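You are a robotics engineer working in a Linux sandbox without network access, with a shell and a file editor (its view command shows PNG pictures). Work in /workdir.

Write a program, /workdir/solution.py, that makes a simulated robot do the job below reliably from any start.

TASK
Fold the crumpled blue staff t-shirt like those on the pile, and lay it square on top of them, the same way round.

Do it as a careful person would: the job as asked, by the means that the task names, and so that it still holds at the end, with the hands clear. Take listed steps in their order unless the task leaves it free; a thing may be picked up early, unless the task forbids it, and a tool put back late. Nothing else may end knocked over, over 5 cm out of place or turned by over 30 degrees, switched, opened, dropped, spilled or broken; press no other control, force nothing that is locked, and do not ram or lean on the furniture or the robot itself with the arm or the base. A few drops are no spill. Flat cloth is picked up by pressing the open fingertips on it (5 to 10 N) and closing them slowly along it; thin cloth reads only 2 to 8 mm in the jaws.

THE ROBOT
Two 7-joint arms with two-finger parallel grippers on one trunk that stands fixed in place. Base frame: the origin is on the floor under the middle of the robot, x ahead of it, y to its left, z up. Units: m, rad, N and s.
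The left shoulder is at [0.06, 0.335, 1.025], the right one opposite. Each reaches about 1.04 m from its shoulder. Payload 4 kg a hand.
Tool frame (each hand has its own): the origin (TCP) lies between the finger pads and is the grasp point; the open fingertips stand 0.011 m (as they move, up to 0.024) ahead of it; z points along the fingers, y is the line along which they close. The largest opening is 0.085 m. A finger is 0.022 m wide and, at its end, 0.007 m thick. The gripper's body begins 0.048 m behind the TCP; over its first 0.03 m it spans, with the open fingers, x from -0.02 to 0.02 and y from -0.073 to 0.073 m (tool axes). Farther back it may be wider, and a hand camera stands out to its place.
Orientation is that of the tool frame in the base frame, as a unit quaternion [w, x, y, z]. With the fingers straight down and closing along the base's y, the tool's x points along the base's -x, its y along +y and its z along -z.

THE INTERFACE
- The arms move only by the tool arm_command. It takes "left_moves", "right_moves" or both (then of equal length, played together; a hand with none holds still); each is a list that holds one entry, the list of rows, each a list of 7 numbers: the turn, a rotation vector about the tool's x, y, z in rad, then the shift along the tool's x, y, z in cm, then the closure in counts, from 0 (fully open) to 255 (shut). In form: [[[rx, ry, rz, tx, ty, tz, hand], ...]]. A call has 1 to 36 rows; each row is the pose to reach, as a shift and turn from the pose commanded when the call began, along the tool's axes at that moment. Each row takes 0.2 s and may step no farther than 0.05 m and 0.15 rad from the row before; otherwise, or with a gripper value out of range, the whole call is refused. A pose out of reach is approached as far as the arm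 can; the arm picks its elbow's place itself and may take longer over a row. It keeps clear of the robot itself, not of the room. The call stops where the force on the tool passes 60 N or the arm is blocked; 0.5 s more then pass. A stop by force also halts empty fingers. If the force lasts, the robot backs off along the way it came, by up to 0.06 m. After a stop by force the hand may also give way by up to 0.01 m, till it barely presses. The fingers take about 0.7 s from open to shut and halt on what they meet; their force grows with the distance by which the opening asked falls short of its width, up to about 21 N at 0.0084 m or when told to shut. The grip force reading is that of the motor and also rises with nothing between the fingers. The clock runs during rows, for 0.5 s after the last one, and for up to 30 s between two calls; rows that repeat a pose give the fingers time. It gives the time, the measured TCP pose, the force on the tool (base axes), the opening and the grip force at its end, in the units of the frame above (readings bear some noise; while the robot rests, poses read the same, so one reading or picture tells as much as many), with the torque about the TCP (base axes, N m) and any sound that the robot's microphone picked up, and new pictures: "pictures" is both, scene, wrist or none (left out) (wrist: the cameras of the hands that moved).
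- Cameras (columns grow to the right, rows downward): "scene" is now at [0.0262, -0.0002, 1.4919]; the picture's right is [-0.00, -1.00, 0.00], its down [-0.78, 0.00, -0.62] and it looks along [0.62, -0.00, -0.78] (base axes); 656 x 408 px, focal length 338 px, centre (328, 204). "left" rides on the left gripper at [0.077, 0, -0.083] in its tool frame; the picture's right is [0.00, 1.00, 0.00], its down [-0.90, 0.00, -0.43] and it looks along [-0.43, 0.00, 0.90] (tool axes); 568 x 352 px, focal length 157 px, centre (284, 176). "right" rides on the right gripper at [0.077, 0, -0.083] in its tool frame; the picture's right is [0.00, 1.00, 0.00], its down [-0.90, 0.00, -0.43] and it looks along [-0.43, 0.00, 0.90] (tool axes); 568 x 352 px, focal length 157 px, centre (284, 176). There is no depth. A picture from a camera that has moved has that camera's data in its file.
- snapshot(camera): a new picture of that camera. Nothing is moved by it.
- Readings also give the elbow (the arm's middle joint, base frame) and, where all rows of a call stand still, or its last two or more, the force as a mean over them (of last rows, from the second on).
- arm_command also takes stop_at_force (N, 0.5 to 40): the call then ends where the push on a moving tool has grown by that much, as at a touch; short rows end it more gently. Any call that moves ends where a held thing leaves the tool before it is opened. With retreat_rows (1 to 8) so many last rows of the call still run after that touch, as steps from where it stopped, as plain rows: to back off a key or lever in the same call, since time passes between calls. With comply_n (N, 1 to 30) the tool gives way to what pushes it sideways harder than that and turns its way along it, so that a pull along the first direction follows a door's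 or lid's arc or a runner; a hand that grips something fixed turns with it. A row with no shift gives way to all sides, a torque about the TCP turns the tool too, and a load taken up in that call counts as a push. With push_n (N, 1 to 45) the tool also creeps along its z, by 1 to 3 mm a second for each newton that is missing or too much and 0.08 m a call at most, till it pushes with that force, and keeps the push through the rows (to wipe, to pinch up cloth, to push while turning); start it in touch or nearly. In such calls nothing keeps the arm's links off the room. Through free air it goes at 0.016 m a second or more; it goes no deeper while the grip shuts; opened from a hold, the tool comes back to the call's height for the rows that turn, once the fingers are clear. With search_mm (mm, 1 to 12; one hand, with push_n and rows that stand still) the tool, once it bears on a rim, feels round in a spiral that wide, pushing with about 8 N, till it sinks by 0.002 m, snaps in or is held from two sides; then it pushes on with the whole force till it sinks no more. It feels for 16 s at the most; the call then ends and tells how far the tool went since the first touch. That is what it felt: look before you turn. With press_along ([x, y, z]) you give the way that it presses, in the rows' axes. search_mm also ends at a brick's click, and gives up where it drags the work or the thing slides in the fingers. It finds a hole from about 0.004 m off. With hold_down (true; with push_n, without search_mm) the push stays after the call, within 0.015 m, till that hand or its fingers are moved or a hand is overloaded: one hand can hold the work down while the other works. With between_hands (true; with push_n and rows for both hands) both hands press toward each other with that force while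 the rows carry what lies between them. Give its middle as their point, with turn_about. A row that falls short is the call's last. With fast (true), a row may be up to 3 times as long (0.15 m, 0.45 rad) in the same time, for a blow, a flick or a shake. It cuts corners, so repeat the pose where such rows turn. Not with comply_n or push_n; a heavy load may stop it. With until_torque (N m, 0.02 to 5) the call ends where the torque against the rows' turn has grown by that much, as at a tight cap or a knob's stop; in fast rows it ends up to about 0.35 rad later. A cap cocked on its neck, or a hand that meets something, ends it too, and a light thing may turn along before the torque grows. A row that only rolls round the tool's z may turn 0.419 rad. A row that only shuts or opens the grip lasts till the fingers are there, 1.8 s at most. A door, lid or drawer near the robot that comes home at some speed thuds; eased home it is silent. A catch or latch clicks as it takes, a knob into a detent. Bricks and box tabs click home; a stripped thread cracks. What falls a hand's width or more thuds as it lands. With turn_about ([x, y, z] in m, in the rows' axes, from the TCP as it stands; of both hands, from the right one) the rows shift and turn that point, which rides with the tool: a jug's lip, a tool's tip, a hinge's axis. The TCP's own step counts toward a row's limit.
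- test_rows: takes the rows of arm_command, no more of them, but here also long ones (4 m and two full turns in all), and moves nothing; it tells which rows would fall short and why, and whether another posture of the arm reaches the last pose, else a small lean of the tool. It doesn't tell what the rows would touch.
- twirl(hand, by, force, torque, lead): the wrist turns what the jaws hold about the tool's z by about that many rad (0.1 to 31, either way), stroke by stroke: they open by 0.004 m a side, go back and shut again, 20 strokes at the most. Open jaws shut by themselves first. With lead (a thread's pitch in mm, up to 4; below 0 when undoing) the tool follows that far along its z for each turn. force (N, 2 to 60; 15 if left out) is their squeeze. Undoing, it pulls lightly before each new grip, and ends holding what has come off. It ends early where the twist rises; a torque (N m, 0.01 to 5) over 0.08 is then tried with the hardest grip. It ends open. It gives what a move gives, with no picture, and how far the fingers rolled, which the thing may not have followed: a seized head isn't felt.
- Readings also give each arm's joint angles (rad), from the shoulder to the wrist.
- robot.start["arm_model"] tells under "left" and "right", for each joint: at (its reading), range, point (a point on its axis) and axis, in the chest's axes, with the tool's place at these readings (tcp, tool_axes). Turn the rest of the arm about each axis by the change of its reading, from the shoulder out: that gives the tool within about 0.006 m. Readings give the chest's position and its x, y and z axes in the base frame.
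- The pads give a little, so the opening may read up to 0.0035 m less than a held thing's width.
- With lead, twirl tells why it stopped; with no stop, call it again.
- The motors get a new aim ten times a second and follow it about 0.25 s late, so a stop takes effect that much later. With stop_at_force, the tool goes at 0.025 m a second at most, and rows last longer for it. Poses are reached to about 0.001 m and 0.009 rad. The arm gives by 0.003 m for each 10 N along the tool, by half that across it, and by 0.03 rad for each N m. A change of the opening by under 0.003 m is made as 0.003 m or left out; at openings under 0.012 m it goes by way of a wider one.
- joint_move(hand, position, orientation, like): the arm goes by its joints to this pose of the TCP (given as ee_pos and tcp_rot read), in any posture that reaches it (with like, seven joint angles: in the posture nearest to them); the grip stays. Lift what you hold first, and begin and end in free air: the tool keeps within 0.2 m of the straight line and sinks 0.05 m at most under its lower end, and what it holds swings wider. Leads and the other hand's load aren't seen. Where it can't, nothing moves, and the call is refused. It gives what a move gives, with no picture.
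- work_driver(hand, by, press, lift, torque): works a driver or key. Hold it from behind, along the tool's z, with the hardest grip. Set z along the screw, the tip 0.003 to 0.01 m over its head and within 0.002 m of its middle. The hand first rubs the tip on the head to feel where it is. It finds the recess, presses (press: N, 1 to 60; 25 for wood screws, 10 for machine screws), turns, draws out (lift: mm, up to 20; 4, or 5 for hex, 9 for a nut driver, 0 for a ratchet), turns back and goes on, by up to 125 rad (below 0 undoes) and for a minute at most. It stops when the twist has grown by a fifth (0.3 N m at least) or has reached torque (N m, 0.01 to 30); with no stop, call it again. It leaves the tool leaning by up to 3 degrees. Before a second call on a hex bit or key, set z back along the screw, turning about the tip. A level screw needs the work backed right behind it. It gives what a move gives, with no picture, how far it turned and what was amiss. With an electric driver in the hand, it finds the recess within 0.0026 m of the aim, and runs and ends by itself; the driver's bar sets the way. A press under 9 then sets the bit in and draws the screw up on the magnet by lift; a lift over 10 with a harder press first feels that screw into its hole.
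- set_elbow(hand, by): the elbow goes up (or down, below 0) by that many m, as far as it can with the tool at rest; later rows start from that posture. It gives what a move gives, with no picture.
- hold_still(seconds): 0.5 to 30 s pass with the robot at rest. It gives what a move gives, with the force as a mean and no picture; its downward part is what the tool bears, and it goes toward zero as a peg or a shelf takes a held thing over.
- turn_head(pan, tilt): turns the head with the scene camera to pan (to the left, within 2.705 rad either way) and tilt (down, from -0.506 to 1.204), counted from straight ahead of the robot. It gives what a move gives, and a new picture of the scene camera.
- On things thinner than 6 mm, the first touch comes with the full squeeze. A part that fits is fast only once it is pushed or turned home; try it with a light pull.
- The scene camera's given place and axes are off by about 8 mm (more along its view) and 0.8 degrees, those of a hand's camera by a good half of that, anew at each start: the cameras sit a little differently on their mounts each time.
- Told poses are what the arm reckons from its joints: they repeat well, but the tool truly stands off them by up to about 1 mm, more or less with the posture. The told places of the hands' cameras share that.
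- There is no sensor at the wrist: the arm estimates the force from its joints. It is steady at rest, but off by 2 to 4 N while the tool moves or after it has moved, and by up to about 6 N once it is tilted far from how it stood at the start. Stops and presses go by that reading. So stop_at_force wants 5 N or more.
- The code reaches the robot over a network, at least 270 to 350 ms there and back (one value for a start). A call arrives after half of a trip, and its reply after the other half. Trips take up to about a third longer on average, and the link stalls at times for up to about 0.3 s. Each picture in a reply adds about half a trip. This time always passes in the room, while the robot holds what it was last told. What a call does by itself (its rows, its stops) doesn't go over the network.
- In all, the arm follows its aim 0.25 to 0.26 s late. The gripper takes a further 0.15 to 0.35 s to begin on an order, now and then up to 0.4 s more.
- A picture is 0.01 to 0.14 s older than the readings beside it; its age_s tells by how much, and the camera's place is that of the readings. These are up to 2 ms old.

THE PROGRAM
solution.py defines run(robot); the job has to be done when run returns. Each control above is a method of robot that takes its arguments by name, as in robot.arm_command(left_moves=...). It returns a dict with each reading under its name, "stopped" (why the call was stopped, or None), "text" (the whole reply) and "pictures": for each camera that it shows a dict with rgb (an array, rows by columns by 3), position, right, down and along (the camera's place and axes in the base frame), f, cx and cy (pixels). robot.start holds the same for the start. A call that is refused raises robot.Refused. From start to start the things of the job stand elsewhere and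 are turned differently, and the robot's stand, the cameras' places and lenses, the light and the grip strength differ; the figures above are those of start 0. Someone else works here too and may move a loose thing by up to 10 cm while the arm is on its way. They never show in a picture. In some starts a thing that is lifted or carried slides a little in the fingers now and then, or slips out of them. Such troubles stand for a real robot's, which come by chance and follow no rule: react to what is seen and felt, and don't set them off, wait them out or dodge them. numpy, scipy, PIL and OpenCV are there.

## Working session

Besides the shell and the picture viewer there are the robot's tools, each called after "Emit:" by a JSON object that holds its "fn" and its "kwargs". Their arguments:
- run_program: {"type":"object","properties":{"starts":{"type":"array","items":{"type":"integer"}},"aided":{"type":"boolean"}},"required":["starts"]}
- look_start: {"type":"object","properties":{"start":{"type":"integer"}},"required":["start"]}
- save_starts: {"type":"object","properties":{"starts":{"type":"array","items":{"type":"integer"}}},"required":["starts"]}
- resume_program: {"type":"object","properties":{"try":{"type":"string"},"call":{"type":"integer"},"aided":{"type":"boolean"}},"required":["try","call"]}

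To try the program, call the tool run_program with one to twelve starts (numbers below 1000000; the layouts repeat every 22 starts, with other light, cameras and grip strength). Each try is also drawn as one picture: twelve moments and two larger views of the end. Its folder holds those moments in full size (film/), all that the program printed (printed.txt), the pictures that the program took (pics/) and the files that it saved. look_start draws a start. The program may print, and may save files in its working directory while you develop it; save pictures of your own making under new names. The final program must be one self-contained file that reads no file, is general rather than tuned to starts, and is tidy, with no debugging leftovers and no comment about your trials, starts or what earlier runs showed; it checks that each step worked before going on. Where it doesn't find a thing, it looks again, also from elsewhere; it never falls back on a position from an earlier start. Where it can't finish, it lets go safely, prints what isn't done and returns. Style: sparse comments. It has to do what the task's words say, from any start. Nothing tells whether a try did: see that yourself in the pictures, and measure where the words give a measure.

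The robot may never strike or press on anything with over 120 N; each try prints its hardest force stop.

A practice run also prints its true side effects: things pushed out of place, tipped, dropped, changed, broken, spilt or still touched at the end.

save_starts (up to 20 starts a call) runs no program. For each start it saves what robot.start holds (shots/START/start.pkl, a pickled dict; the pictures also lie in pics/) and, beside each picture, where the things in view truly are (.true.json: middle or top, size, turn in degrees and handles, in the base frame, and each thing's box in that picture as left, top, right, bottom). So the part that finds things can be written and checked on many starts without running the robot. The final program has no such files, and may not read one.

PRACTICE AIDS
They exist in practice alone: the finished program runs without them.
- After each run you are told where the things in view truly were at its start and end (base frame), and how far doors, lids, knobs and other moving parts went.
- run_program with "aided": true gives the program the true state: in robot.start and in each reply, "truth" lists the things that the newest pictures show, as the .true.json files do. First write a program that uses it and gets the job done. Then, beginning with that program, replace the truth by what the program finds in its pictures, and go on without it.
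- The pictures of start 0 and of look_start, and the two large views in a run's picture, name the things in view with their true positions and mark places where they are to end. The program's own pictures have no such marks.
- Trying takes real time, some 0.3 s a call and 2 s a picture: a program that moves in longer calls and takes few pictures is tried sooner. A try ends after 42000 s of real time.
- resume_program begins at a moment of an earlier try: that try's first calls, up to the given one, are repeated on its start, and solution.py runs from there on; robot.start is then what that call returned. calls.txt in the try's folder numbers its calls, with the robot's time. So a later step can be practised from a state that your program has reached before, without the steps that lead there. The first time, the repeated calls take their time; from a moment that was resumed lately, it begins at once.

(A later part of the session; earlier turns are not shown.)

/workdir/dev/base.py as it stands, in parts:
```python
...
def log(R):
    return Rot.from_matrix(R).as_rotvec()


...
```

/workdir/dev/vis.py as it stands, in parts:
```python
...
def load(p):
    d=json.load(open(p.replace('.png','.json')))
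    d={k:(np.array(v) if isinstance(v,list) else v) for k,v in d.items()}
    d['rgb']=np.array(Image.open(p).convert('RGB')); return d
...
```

View /workdir/pics/m.png

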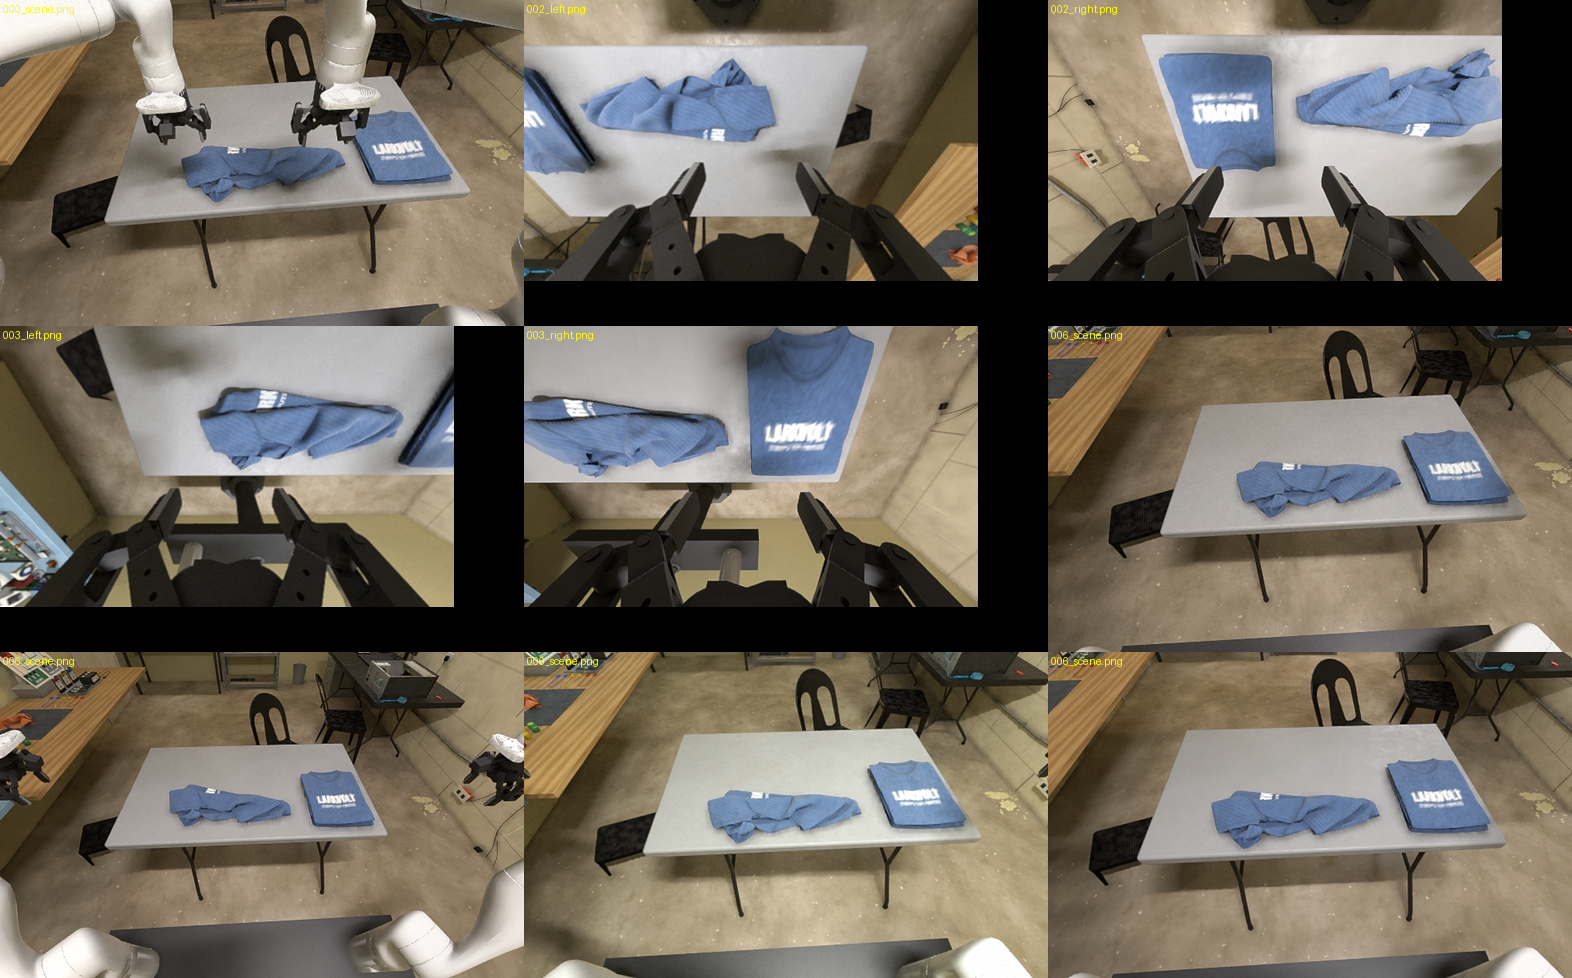

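```bash
mkdir -p /workdir/src; cd /workdir/src; cat > p1_view.py <<'E'


# ---------------------------------------------------------------- pictures

CELL = 0.0025
ORIGIN = np.array([0.2, -1.0])
MAP = ORIGIN + CELL * np.moveaxis(np.mgrid[:480, :760], 0, -1)


def cells(xy):
    """Places on the table as (column, row) of the top views."""
    return ((np.asarray(xy, float) - ORIGIN) / CELL)[..., ::-1]


def places(uv):
    return ORIGIN + CELL * np.asarray(uv, float)[..., ::-1]


def sample(image, xy):
    uv = cells(xy)
    return ndi.map_coordinates(image.astype(np.float32), [uv[..., 1], uv[..., 0]], order=1)


def disk(radius):
    n = 2 * int(round(radius / CELL)) + 1
    return cv2.getStructuringElement(cv2.MORPH_ELLIPSE, (n, n))


def grown(mask, radius):
    return (cv2.dilate if radius > 0 else cv2.erode)(mask.astype(np.uint8), disk(abs(radius))) > 0


def filled(polygon):
    mask = np.zeros(MAP.shape[:2], np.uint8)
    cv2.fillPoly(mask, [np.round(16 * cells(polygon)).astype(np.int32)], 1, shift=4)
    return mask > 0


def largest(mask):
    labels, n = ndi.label(mask)
    return labels == 1 + np.argmax(np.bincount(labels.ravel(), minlength=2)[1:])


def area(mask):
    return mask.sum() * CELL ** 2


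def outline(mask):
    contours, _ = cv2.findContours(mask.astype(np.uint8), cv2.RETR_EXTERNAL, cv2.CHAIN_APPROX_NONE)
    return ndi.gaussian_filter1d(places(max(contours, key=len)[:, 0]), 1.0, axis=0, mode="wrap")


class View:
    """A picture with its camera, whose mount may be corrected by a turn and a shift in its own axes."""

    def __init__(self, name, picture, mount=np.zeros(6)):
        self.name, self.picture = name, picture
        axes = np.array([picture[k] for k in ("right", "down", "along")], float).T
        self.position = picture["position"] + axes @ mount[3:]
        self.axes = axes @ rotvec(mount[:3])
        self.centre = np.array([picture["cx"], picture["cy"]]) - 0.5

    def pixels(self, points):
        d = (points - self.position) @ self.axes
        return self.centre + self.picture["f"] * d[..., :2] / np.maximum(d[..., 2:], 1e-3)

    def rays(self, pixels):
        return np.c_[(pixels - self.centre) / self.picture["f"], np.ones(len(pixels))] @ self.axes.T

    def top(self, z):
        """The picture as seen from above, true for things at height z."""
        uv = self.pixels(np.dstack([MAP, np.full(MAP.shape[:2], z)])).astype(np.float32)
        return cv2.remap(self.picture["rgb"].astype(np.float32), uv[..., 0], uv[..., 1], cv2.INTER_LINEAR)


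def blueness(top):
    smooth = cv2.GaussianBlur(top, (0, 0), 0.8)
    return (smooth[..., 2] - smooth[..., 0]) / (smooth[..., 2] + smooth[..., 0] + 20)


def segment(top):
    """Masks of the blue cloth (with its print), of the print and of the bare table."""
    blue, light = blueness(top), top.mean(2)
    rough = grown(grown(blue > 0.2, -0.02), 0.02)
    ring = grown(rough, 0.05) & ~grown(rough, 0.015) & (light > 50)
    if not ring.any():
        return rough, rough, rough
    ring &= light >= np.median(light[ring])
    grey = np.median(blue[ring])
    cloth = grown(grown(blue > grey + 0.4 * (np.median(blue[rough]) - grey), -0.003), 0.003)
    whole = ndi.binary_fill_holes(cloth)
    white = whole & ~cloth & (light > 1.15 * cv2.medianBlur(light.astype(np.uint8), 61))
    return whole, white, (abs(blue - grey) < 0.045) & (light > 0.55 * np.median(light[ring])) & ~whole


def common_height(a, b):
    """The height at which the cloth in two views coincides best."""
    def overlap(z):
        tops = a.top(z)[::3, ::3], b.top(z)[::3, ::3]
        one, other = (blueness(t) > 0.2 for t in tops)
        return (one & other).sum() / (((one | other) & (tops[0].min(2) > 0) & (tops[1].min(2) > 0)).sum() + 1)
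    return max(np.arange(0.55, 0.95, 0.01), key=overlap)


def tracks(views, z):
    """Spots on the cloth that several views show: rows of spot, view, pixel column and pixel row."""
    tops = [v.top(z) for v in views]
    greys = [np.log(t[..., 0] + 30) for t in tops]
    half, slack, found, spots = 11, 16, [], []
    for top, grey in zip(tops, greys):
        near = grown(segment(top)[0], 0.005) & grown(top.min(2) > 0, -0.04)
        corners = cv2.goodFeaturesToTrack(cv2.GaussianBlur(grey, (0, 0), 1.2), 30, 0.03, 9, mask=near.astype(np.uint8), blockSize=7)
        for u, v in [] if corners is None else corners[:, 0].astype(int):
            if min(u, v, grey.shape[1] - 1 - u, grey.shape[0] - 1 - v) < half + slack:
                continue
            patch, seen, r = grey[v - half:v + half + 1, u - half:u + half + 1], [], half + slack
            for k, other in enumerate(greys):
                score = cv2.matchTemplate(other[v - r:v + r + 1, u - r:u + r + 1], patch, cv2.TM_CCOEFF_NORMED)
                j, i = np.unravel_index(np.argmax(score), score.shape)
                if score[j, i] > 0.8 and 0 < min(i, j) and max(i, j) < 2 * slack:
                    fine = [0.5 * (s[0] - s[2]) / (s[0] - 2 * s[1] + s[2] - 1e-9) for s in (score[j, i - 1:i + 2], score[j - 1:j + 2, i])]
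                    seen.append([len(spots), k, *views[k].pixels(np.r_[places(np.add([u + i - slack, v + j - slack], fine)), z])])
            if len(seen) >= 3:
                found += seen
                spots.append((u, v))
    return np.array(found).reshape(-1, 4)


def adjust(views, z):
    """The mount corrections that make the views agree, and the tracked spots in space."""
    found, names = tracks(views, z), sorted({v.name for v in views})
    spot, which = found[:, :2].astype(int).T
    spread = np.array([[0.008] * 3 + [0.008] * 3 if n == "scene" else [0.0045] * 3 + [0.004] * 3 for n in names])
    weight = np.ones(len(found))

    def misses(x):
        mounts = dict(zip(names, x.reshape(-1, 6) * spread))
        start, way = np.zeros((2, len(found), 3))
        for k, v in enumerate(views):
            v = View(v.name, v.picture, mounts[v.name])
            start[which == k], way[which == k] = v.position, v.rays(found[which == k, 2:])
        across = np.eye(3) - way[:, :, None] * way[:, None] / (way ** 2).sum(1)[:, None, None]
        A, b = np.zeros((spot.max() + 1, 3, 3)), np.zeros((spot.max() + 1, 3, 1))
        np.add.at(A, spot, weight[:, None, None] * across)
        np.add.at(b, spot, weight[:, None, None] * across @ start[..., None])
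        points = np.linalg.solve(A, b)[..., 0]
        return (across @ (points[spot] - start)[..., None])[..., 0] / 0.002, points, mounts

    x = np.zeros(spread.size)
    for scale in (4, 2, 1, 0.6, 0.4, 0.4):
        x = least_squares(lambda x: np.r_[(misses(x)[0] * np.sqrt(weight)[:, None]).ravel(), x], x).x
        weight = 1 / (1 + (misses(x)[0] ** 2).sum(1) / scale ** 2)
    return misses(x)[1:]
E
cat > hdr.py <<'E'
import numpy as np
import cv2
from scipy import ndimage as ndi
from scipy.optimize import least_squares
from scipy.spatial import cKDTree
from scipy.spatial.transform import Rotation as Rot
def unit(v):
    v = np.asarray(v, float)
    return v / (np.linalg.norm(v) + 1e-12)
def rotvec(v):
    return Rot.from_rotvec(v).as_matrix()
E
cat > t_cal.py <<'E'
import sys,glob,time; sys.path.insert(0,'/workdir/dev')
from vis import load, Image
exec(open('hdr.py').read()+open('p1_view.py').read())
ims=[]
for s in (0,1,2,3,4,5,6,7,8,9,11,13):
    t=time.time()
    views=[View(n[4:],load(f'/workdir/runs/018_start{s}/pics/{n}.png')) for n in ('002_left','002_right','003_left','003_right','006_scene')]
    z=common_height(views[4],views[1])
    P,m=adjust(views,z)
    V=[View(v.name,v.picture,m[v.name]) for v in views]
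    out=[]
    for W in (views,V):
        c=[]
        for k in (1,3,4):
            cl,wh,tb=segment(W[k].top(0.779)); wh&=MAP[...,1]<-0.36
            c.append(MAP[wh].mean(0)+[0,0.05*(s in(8,13))])
        out.append(np.round(1000*(np.array(c)-[0.67,-0.5])).astype(int).tolist())
    pz=P[(abs(P[:,0]-0.67)<0.05)&(abs(P[:,1]+0.53)<0.12),2]
    print(s,round(z,2),len(P),out,'pilez',np.round(np.median(pz),4),'low',np.round(np.percentile(P[:,2],[5,15]),3),round(time.time()-t,1))
    ims.append(np.mean([v.top(0.742) for v in (V[0],V[2],V[4])],0)[::-1,::-1][80:400,100:680])
Image.fromarray(np.vstack([np.hstack(ims[i:i+3]) for i in range(0,12,3)]).astype(np.uint8)).save('/workdir/pics/t.png')
E
python3 t_cal.py
```

```text
0 0.74 109 [[[-10, -8], [-8, 0], [-24, 9]], [[-10, -3], [-8, -3], [-14, -1]]] pilez 0.7739 low [0.749 0.75 ] 2.6
1 0.75 106 [[[-14, -7], [-4, -8], [-36, 9]], [[-10, -4], [-9, -5], [-13, -4]]] pilez 0.7763 low [0.747 0.75 ] 3.0
2 0.77 112 [[[-17, -6], [-4, -8], [-17, -9]], [[-11, -5], [-9, -5], [-17, -2]]] pilez 0.7744 low [0.744 0.75 ] 2.7
3 0.75 110 [[[-7, -3], [-12, -10], [-19, 2]], [[-10, -5], [-8, -6], [-12, -4]]] pilez 0.7752 low [0.748 0.752] 2.6
4 0.76 91 [[[-13, -5], [-5, -4], [-9, -1]], [[-10, -6], [-10, -5], [-10, -7]]] pilez 0.7807 low [0.751 0.754] 2.7
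5 0.73 48 [[[-7, -4], [-14, -7], [-9223372036854775808, -9223372036854775808]], [[-13, -4], [-9, -4], [-9223372036854775808, -9223372036854775808]]] pilez 0.7723 low [0.735 0.744] 2.5
6 0.76 117 [[[-11, 73], [-6, 71], [-7, 83]], [[-10, 73], [-7, 73], [-15, 74]]] pilez 0.7737 low [0.743 0.749] 2.2
7 0.76 62 [[[-14, -3], [-8, -4], [-12, -4]], [[-12, -4], [-10, -4], [-15, -3]]] pilez 0.7765 low [0.746 0.748] 2.1
8 0.75 111 [[[-11, -13], [-8, -4], [-19, -8]], [[-9, -6], [-10, -6], [-11, -6]]] pilez 0.7796 low [0.75  0.752] 2.2
9 0.73 104 [[[-14, -2], [-4, -6], [-40, 1]], [[-11, -3], [-6, -4], [-17, 0]]] pilez 0.7697 low [0.743 0.747] 2.1
11 0.77 44 [[[-12, -5], [-7, -5], [-9223372036854775808, -9223372036854775808]], [[-11, -6], [-8, -6], [-9223372036854775808, -9223372036854775808]]] pilez 0.7749 low [0.747 0.749] 2.3
13 0.75 53 [[[-8, -10], [-10, -2], [-10, -7]], [[-10, -5], [-9, -5], [-12, -5]]] pilez 0.7784 low [0.748 0.751] 2.1/workdir/src/t_cal.py:16: RuntimeWarning: Mean of empty slice.
  c.append(MAP[wh].mean(0)+[0,0.05*(s in(8,13))])
numpy/_core/_methods.py:136: RuntimeWarning: invalid value encountered in divide
  ret = um.true_divide(
/workdir/src/t_cal.py:17: RuntimeWarning: invalid value encountered in cast
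  out.append(np.round(1000*(np.array(c)-[0.67,-0.5])).astype(int).tolist())
```

```bash
cd /workdir/src; cat > t_seg.py <<'E'
import sys,glob,time; sys.path.insert(0,'/workdir/dev')
from vis import load, Image
exec(open('hdr.py').read()+open('p1_view.py').read())
ims=[]
for s in (0,1,2,3,4,5,6,7,8,9,11,13):
    v=View('scene',load(f'/workdir/runs/018_start{s}/pics/006_scene.png'))
    t=v.top(0.745); cl,wh,tb=segment(t)
    im=t.astype(np.uint8).copy()
    for m,c in ((cl,(255,0,0)),(wh,(0,255,0)),(tb,(255,255,0))):
        im[m&~grown(m,-0.0025)]=c
    b=blueness(t); print(s,np.round(np.percentile(b[cl&~wh],[2,50,98]),2),np.round(np.percentile(b[tb],[2,50,98]),2))
    ims.append(im[::-1,::-1][80:400,130:680])
Image.fromarray(np.vstack([np.hstack(ims[i:i+3]) for i in range(0,12,3)]).astype(np.uint8)).save('/workdir/pics/t.png')
E
python3 t_seg.py
```

```text
0 [0.1  0.21 0.24] [-0.04 -0.02  0.  ]
1 [0.14 0.25 0.29] [0.01 0.03 0.05]
2 [0.14 0.25 0.28] [0.01 0.03 0.05]
3 [0.1  0.21 0.24] [-0.04 -0.02  0.01]
4 [0.11 0.19 0.22] [-0.02 -0.    0.06]Traceback (most recent call last):
  File "/workdir/src/t_seg.py", line 11, in <module>
    b=blueness(t); print(s,np.round(np.percentile(b[cl&~wh],[2,50,98]),2),np.round(np.percentile(b[tb],[2,50,98]),2))
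                                    ~~~~~~~~~~~~~^^^^^^^^^^^^^^^^^^^^^
    return _quantile_unchecked(
        a, q, axis, out, overwrite_input, method, keepdims, weights)
    return _ureduce(a,
                    func=_quantile_ureduce_func,
    ...<5 lines>...
                    overwrite_input=overwrite_input,
                    method=method)
    r = func(a, **kwargs)
    result = _quantile(arr,
                       quantiles=q,
    ...<2 lines>...
                       out=out,
                       weights=wgt)
    slices_having_nans = np.isnan(arr[-1, ...])
                                  ~~~^^^^^^^^^
IndexError: index -1 is out of bounds for axis 0 with size 0
```

View /workdir/pics/t.png

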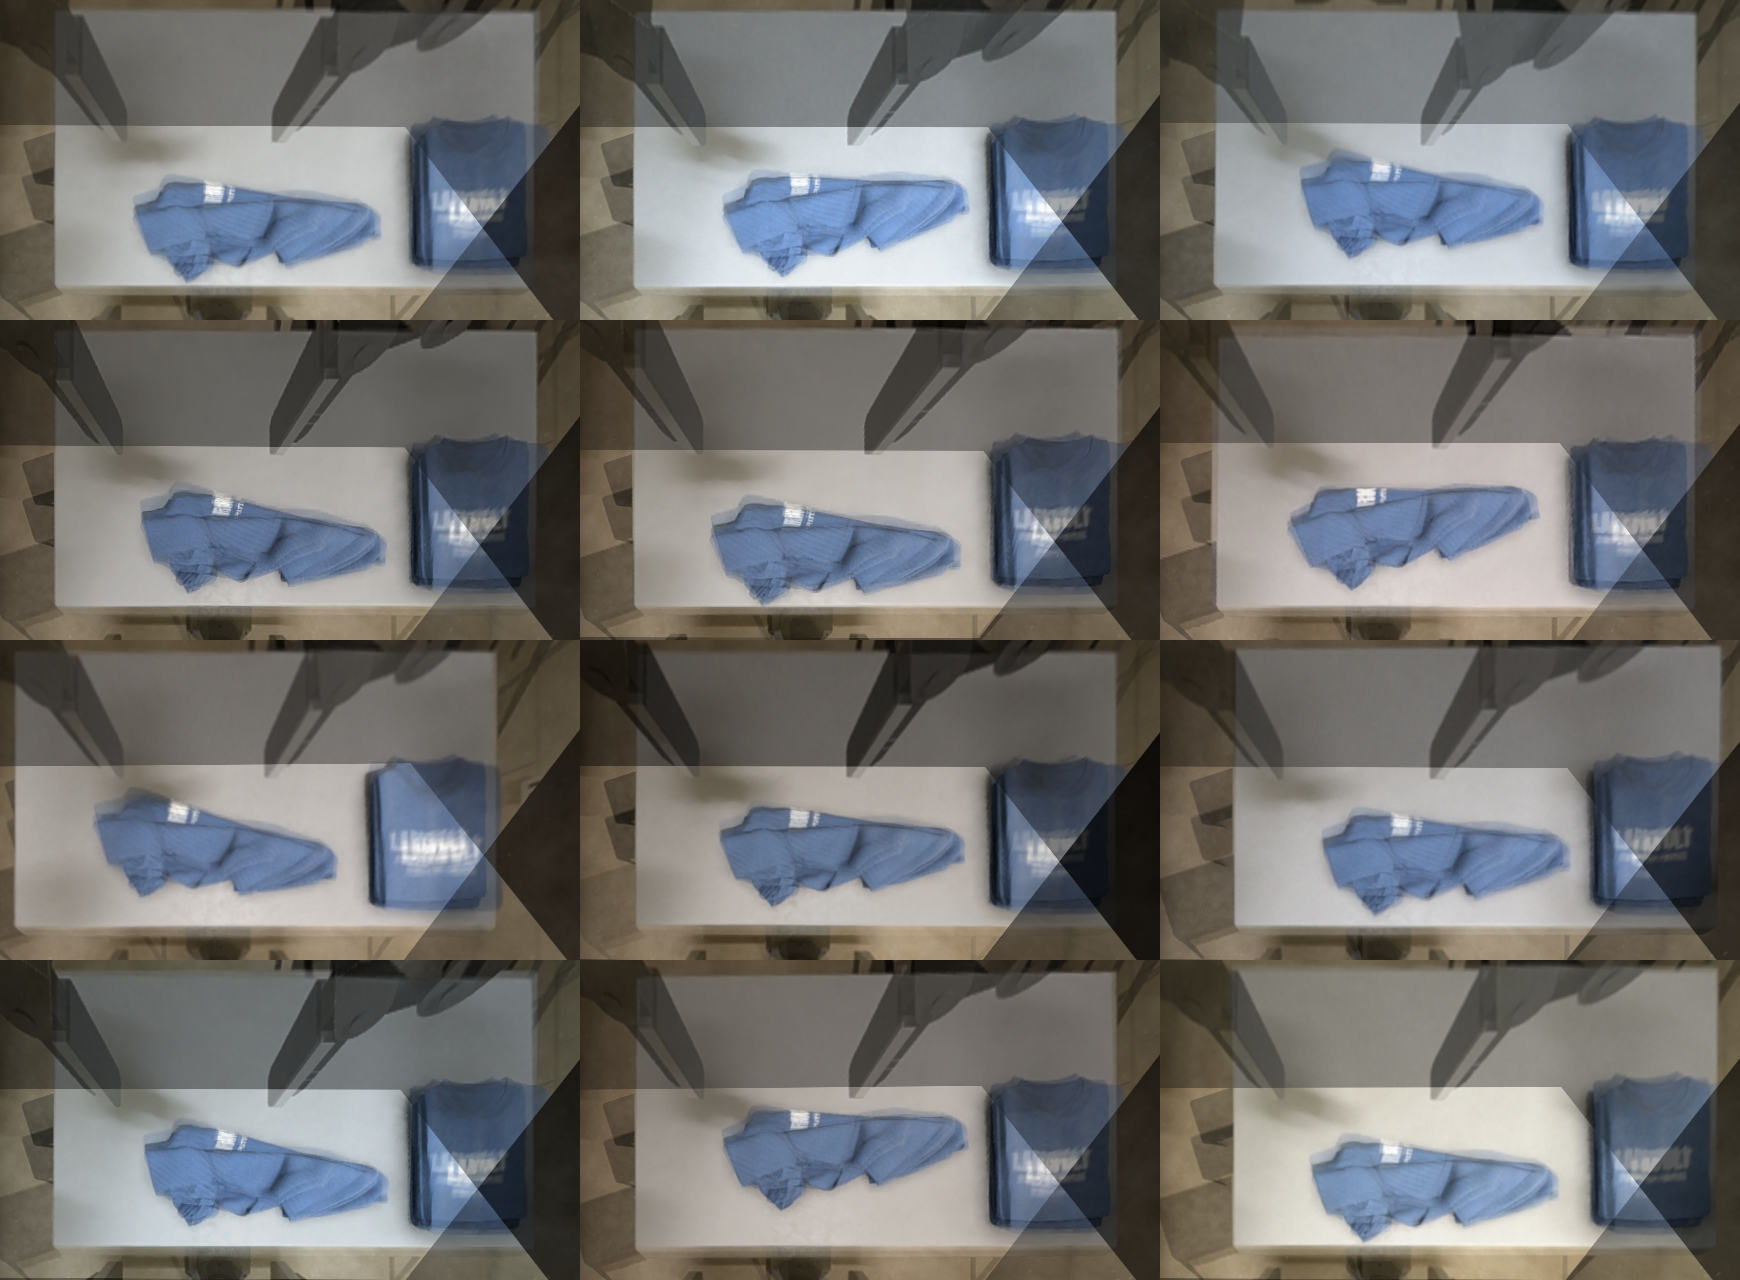

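```bash
cd /workdir/src; python3 - <<'E'
s=open('p1_view.py').read()
a=s.index('def blueness'); b=s.index('def tracks')
s=s[:a]+'''def blueness(top):
    smooth = cv2.GaussianBlur(top, (0, 0), 0.8)
    return (smooth[..., 2] - smooth[..., 0]) / (smooth[..., 2] + smooth[..., 0] + 20)


def bluest(blue):
    """The parts of a top view that are surely cloth."""
    return grown(grown(blue > max(np.percentile(blue[WORKPLACE], 97) - 0.08, 0.08), -0.015), 0.015) & WORKPLACE


def segment(top):
    """Masks of the blue cloth (with its print), of the print and of the bare table."""
    blue, light = blueness(top), top.mean(2)
    sure = bluest(blue)
    ring = grown(sure, 0.05) & ~grown(sure, 0.015) & (light > 30)
    if not ring.any():
        return ring, ring, ring
    ring &= light >= np.median(light[ring])
    grey = np.median(blue[ring])
    share = (blue - grey) / (np.median(blue[sure]) - grey)
    cloth = grown(grown(share > 0.42, -0.003), 0.003)
    whole = ndi.binary_fill_holes(cloth)
    white = grown(whole, -0.006) & (share < 0.6) & (light > 1.4 * np.median(light[sure]))
    return whole, white, (abs(share) < 0.25) & (light > 0.55 * np.median(light[ring])) & ~whole


def common_height(a, b):
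    """The height at which the cloth in two views coincides best."""
    def overlap(z):
        tops = a.top(z), b.top(z)
        one, other = (bluest(blueness(t)) for t in tops)
        return (one & other).sum() / (((one | other) & (tops[0][..., 2] > 0) & (tops[1][..., 2] > 0)).sum() + 1)
    return max(np.arange(0.6, 0.93, 0.015), key=overlap)


'''+s[b:]
s=s.replace('''MAP = ORIGIN + CELL * np.moveaxis(np.mgrid[:480, :760], 0, -1)
''','''MAP = ORIGIN + CELL * np.moveaxis(np.mgrid[:480, :760], 0, -1)
WORKPLACE = (abs(MAP[..., 0] - 0.78) < 0.42) & (abs(MAP[..., 1] + 0.08) < 0.75)
''').replace("grown(top.min(2) > 0, -0.04)","grown(top[..., 2] > 0, -0.04)")
open('p1_view.py','w').write(s)
E
python3 t_cal.py; python3 t_seg.py
```

```text
0 0.74 109 [[[-9, -8], [-9, -2], [-24, 8]], [[-10, -2], [-8, -5], [-16, 1]]] pilez 0.7718 low [0.748 0.75 ] 2.4
1 0.75 104 [[[-14, -8], [-4, -10], [-37, 9]], [[-10, -6], [-9, -8], [-13, -3]]] pilez 0.7764 low [0.747 0.75 ] 2.4
2 0.77 113 [[[-14, -10], [-4, -11], [-15, -9]], [[-9, -9], [-9, -7], [-15, -3]]] pilez 0.7748 low [0.744 0.749] 2.4
3 0.75 110 [[[-6, -4], [-13, -11], [-21, 2]], [[-10, -6], [-9, -7], [-14, -4]]] pilez 0.7751 low [0.748 0.751] 2.1
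4 0.77 105 [[[-13, -4], [-6, -7], [-9, -1]], [[-9, -6], [-10, -8], [-9, -8]]] pilez 0.7813 low [0.752 0.754] 2.0
5 0.74 101 [[[-6, -6], [-14, -9], [-32, 18]], [[-12, -6], [-10, -7], [-19, -1]]] pilez 0.7719 low [0.74  0.749] 2.1
6 0.77 121 [[[-10, 76], [-7, 72], [-8, 84]], [[-9, 76], [-8, 74], [-15, 75]]] pilez 0.7738 low [0.745 0.75 ] 2.1
7 0.77 112 [[[-14, -3], [-9, -5], [-13, -3]], [[-12, -4], [-11, -6], [-16, -3]]] pilez 0.7762 low [0.745 0.746] 1.9
8 0.75 111 [[[-9, -17], [-8, -7], [-19, -8]], [[-8, -10], [-10, -9], [-10, -6]]] pilez 0.7798 low [0.75  0.752] 2.1
9 0.74 102 [[[-12, -6], [-5, -8], [-41, 1]], [[-9, -7], [-8, -6], [-17, -1]]] pilez 0.7717 low [0.746 0.747] 2.5
11 0.78 103 [[[-11, -6], [-8, -8], [1, -21]], [[-10, -6], [-9, -8], [-15, -4]]] pilez 0.7752 low [0.745 0.748] 1.8
13 0.77 110 [[[-6, -16], [-11, -5], [-9, -6]], [[-8, -11], [-11, -8], [-11, -4]]] pilez 0.7794 low [0.751 0.752] 2.0
0 [0.1  0.21 0.24] [-0.05 -0.02  0.  ]
1 [0.14 0.25 0.29] [0.01 0.03 0.05]
2 [0.13 0.25 0.28] [0.   0.03 0.05]
3 [0.1  0.21 0.24] [-0.05 -0.02  0.01]
4 [0.08 0.19 0.22] [-0.07 -0.04 -0.01]
5 [0.08 0.19 0.22] [-0.06 -0.03 -0.01]
6 [0.08 0.2  0.22] [-0.06 -0.03 -0.01]
7 [0.09 0.2  0.24] [-0.06 -0.03 -0.01]
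8 [0.09 0.2  0.23] [-0.06 -0.03 -0.01]
9 [0.14 0.26 0.29] [-0.    0.03  0.05]
11 [0.08 0.18 0.21] [-0.07 -0.04 -0.02]
13 [0.08 0.19 0.22] [-0.05 -0.02 -0.  ]
```

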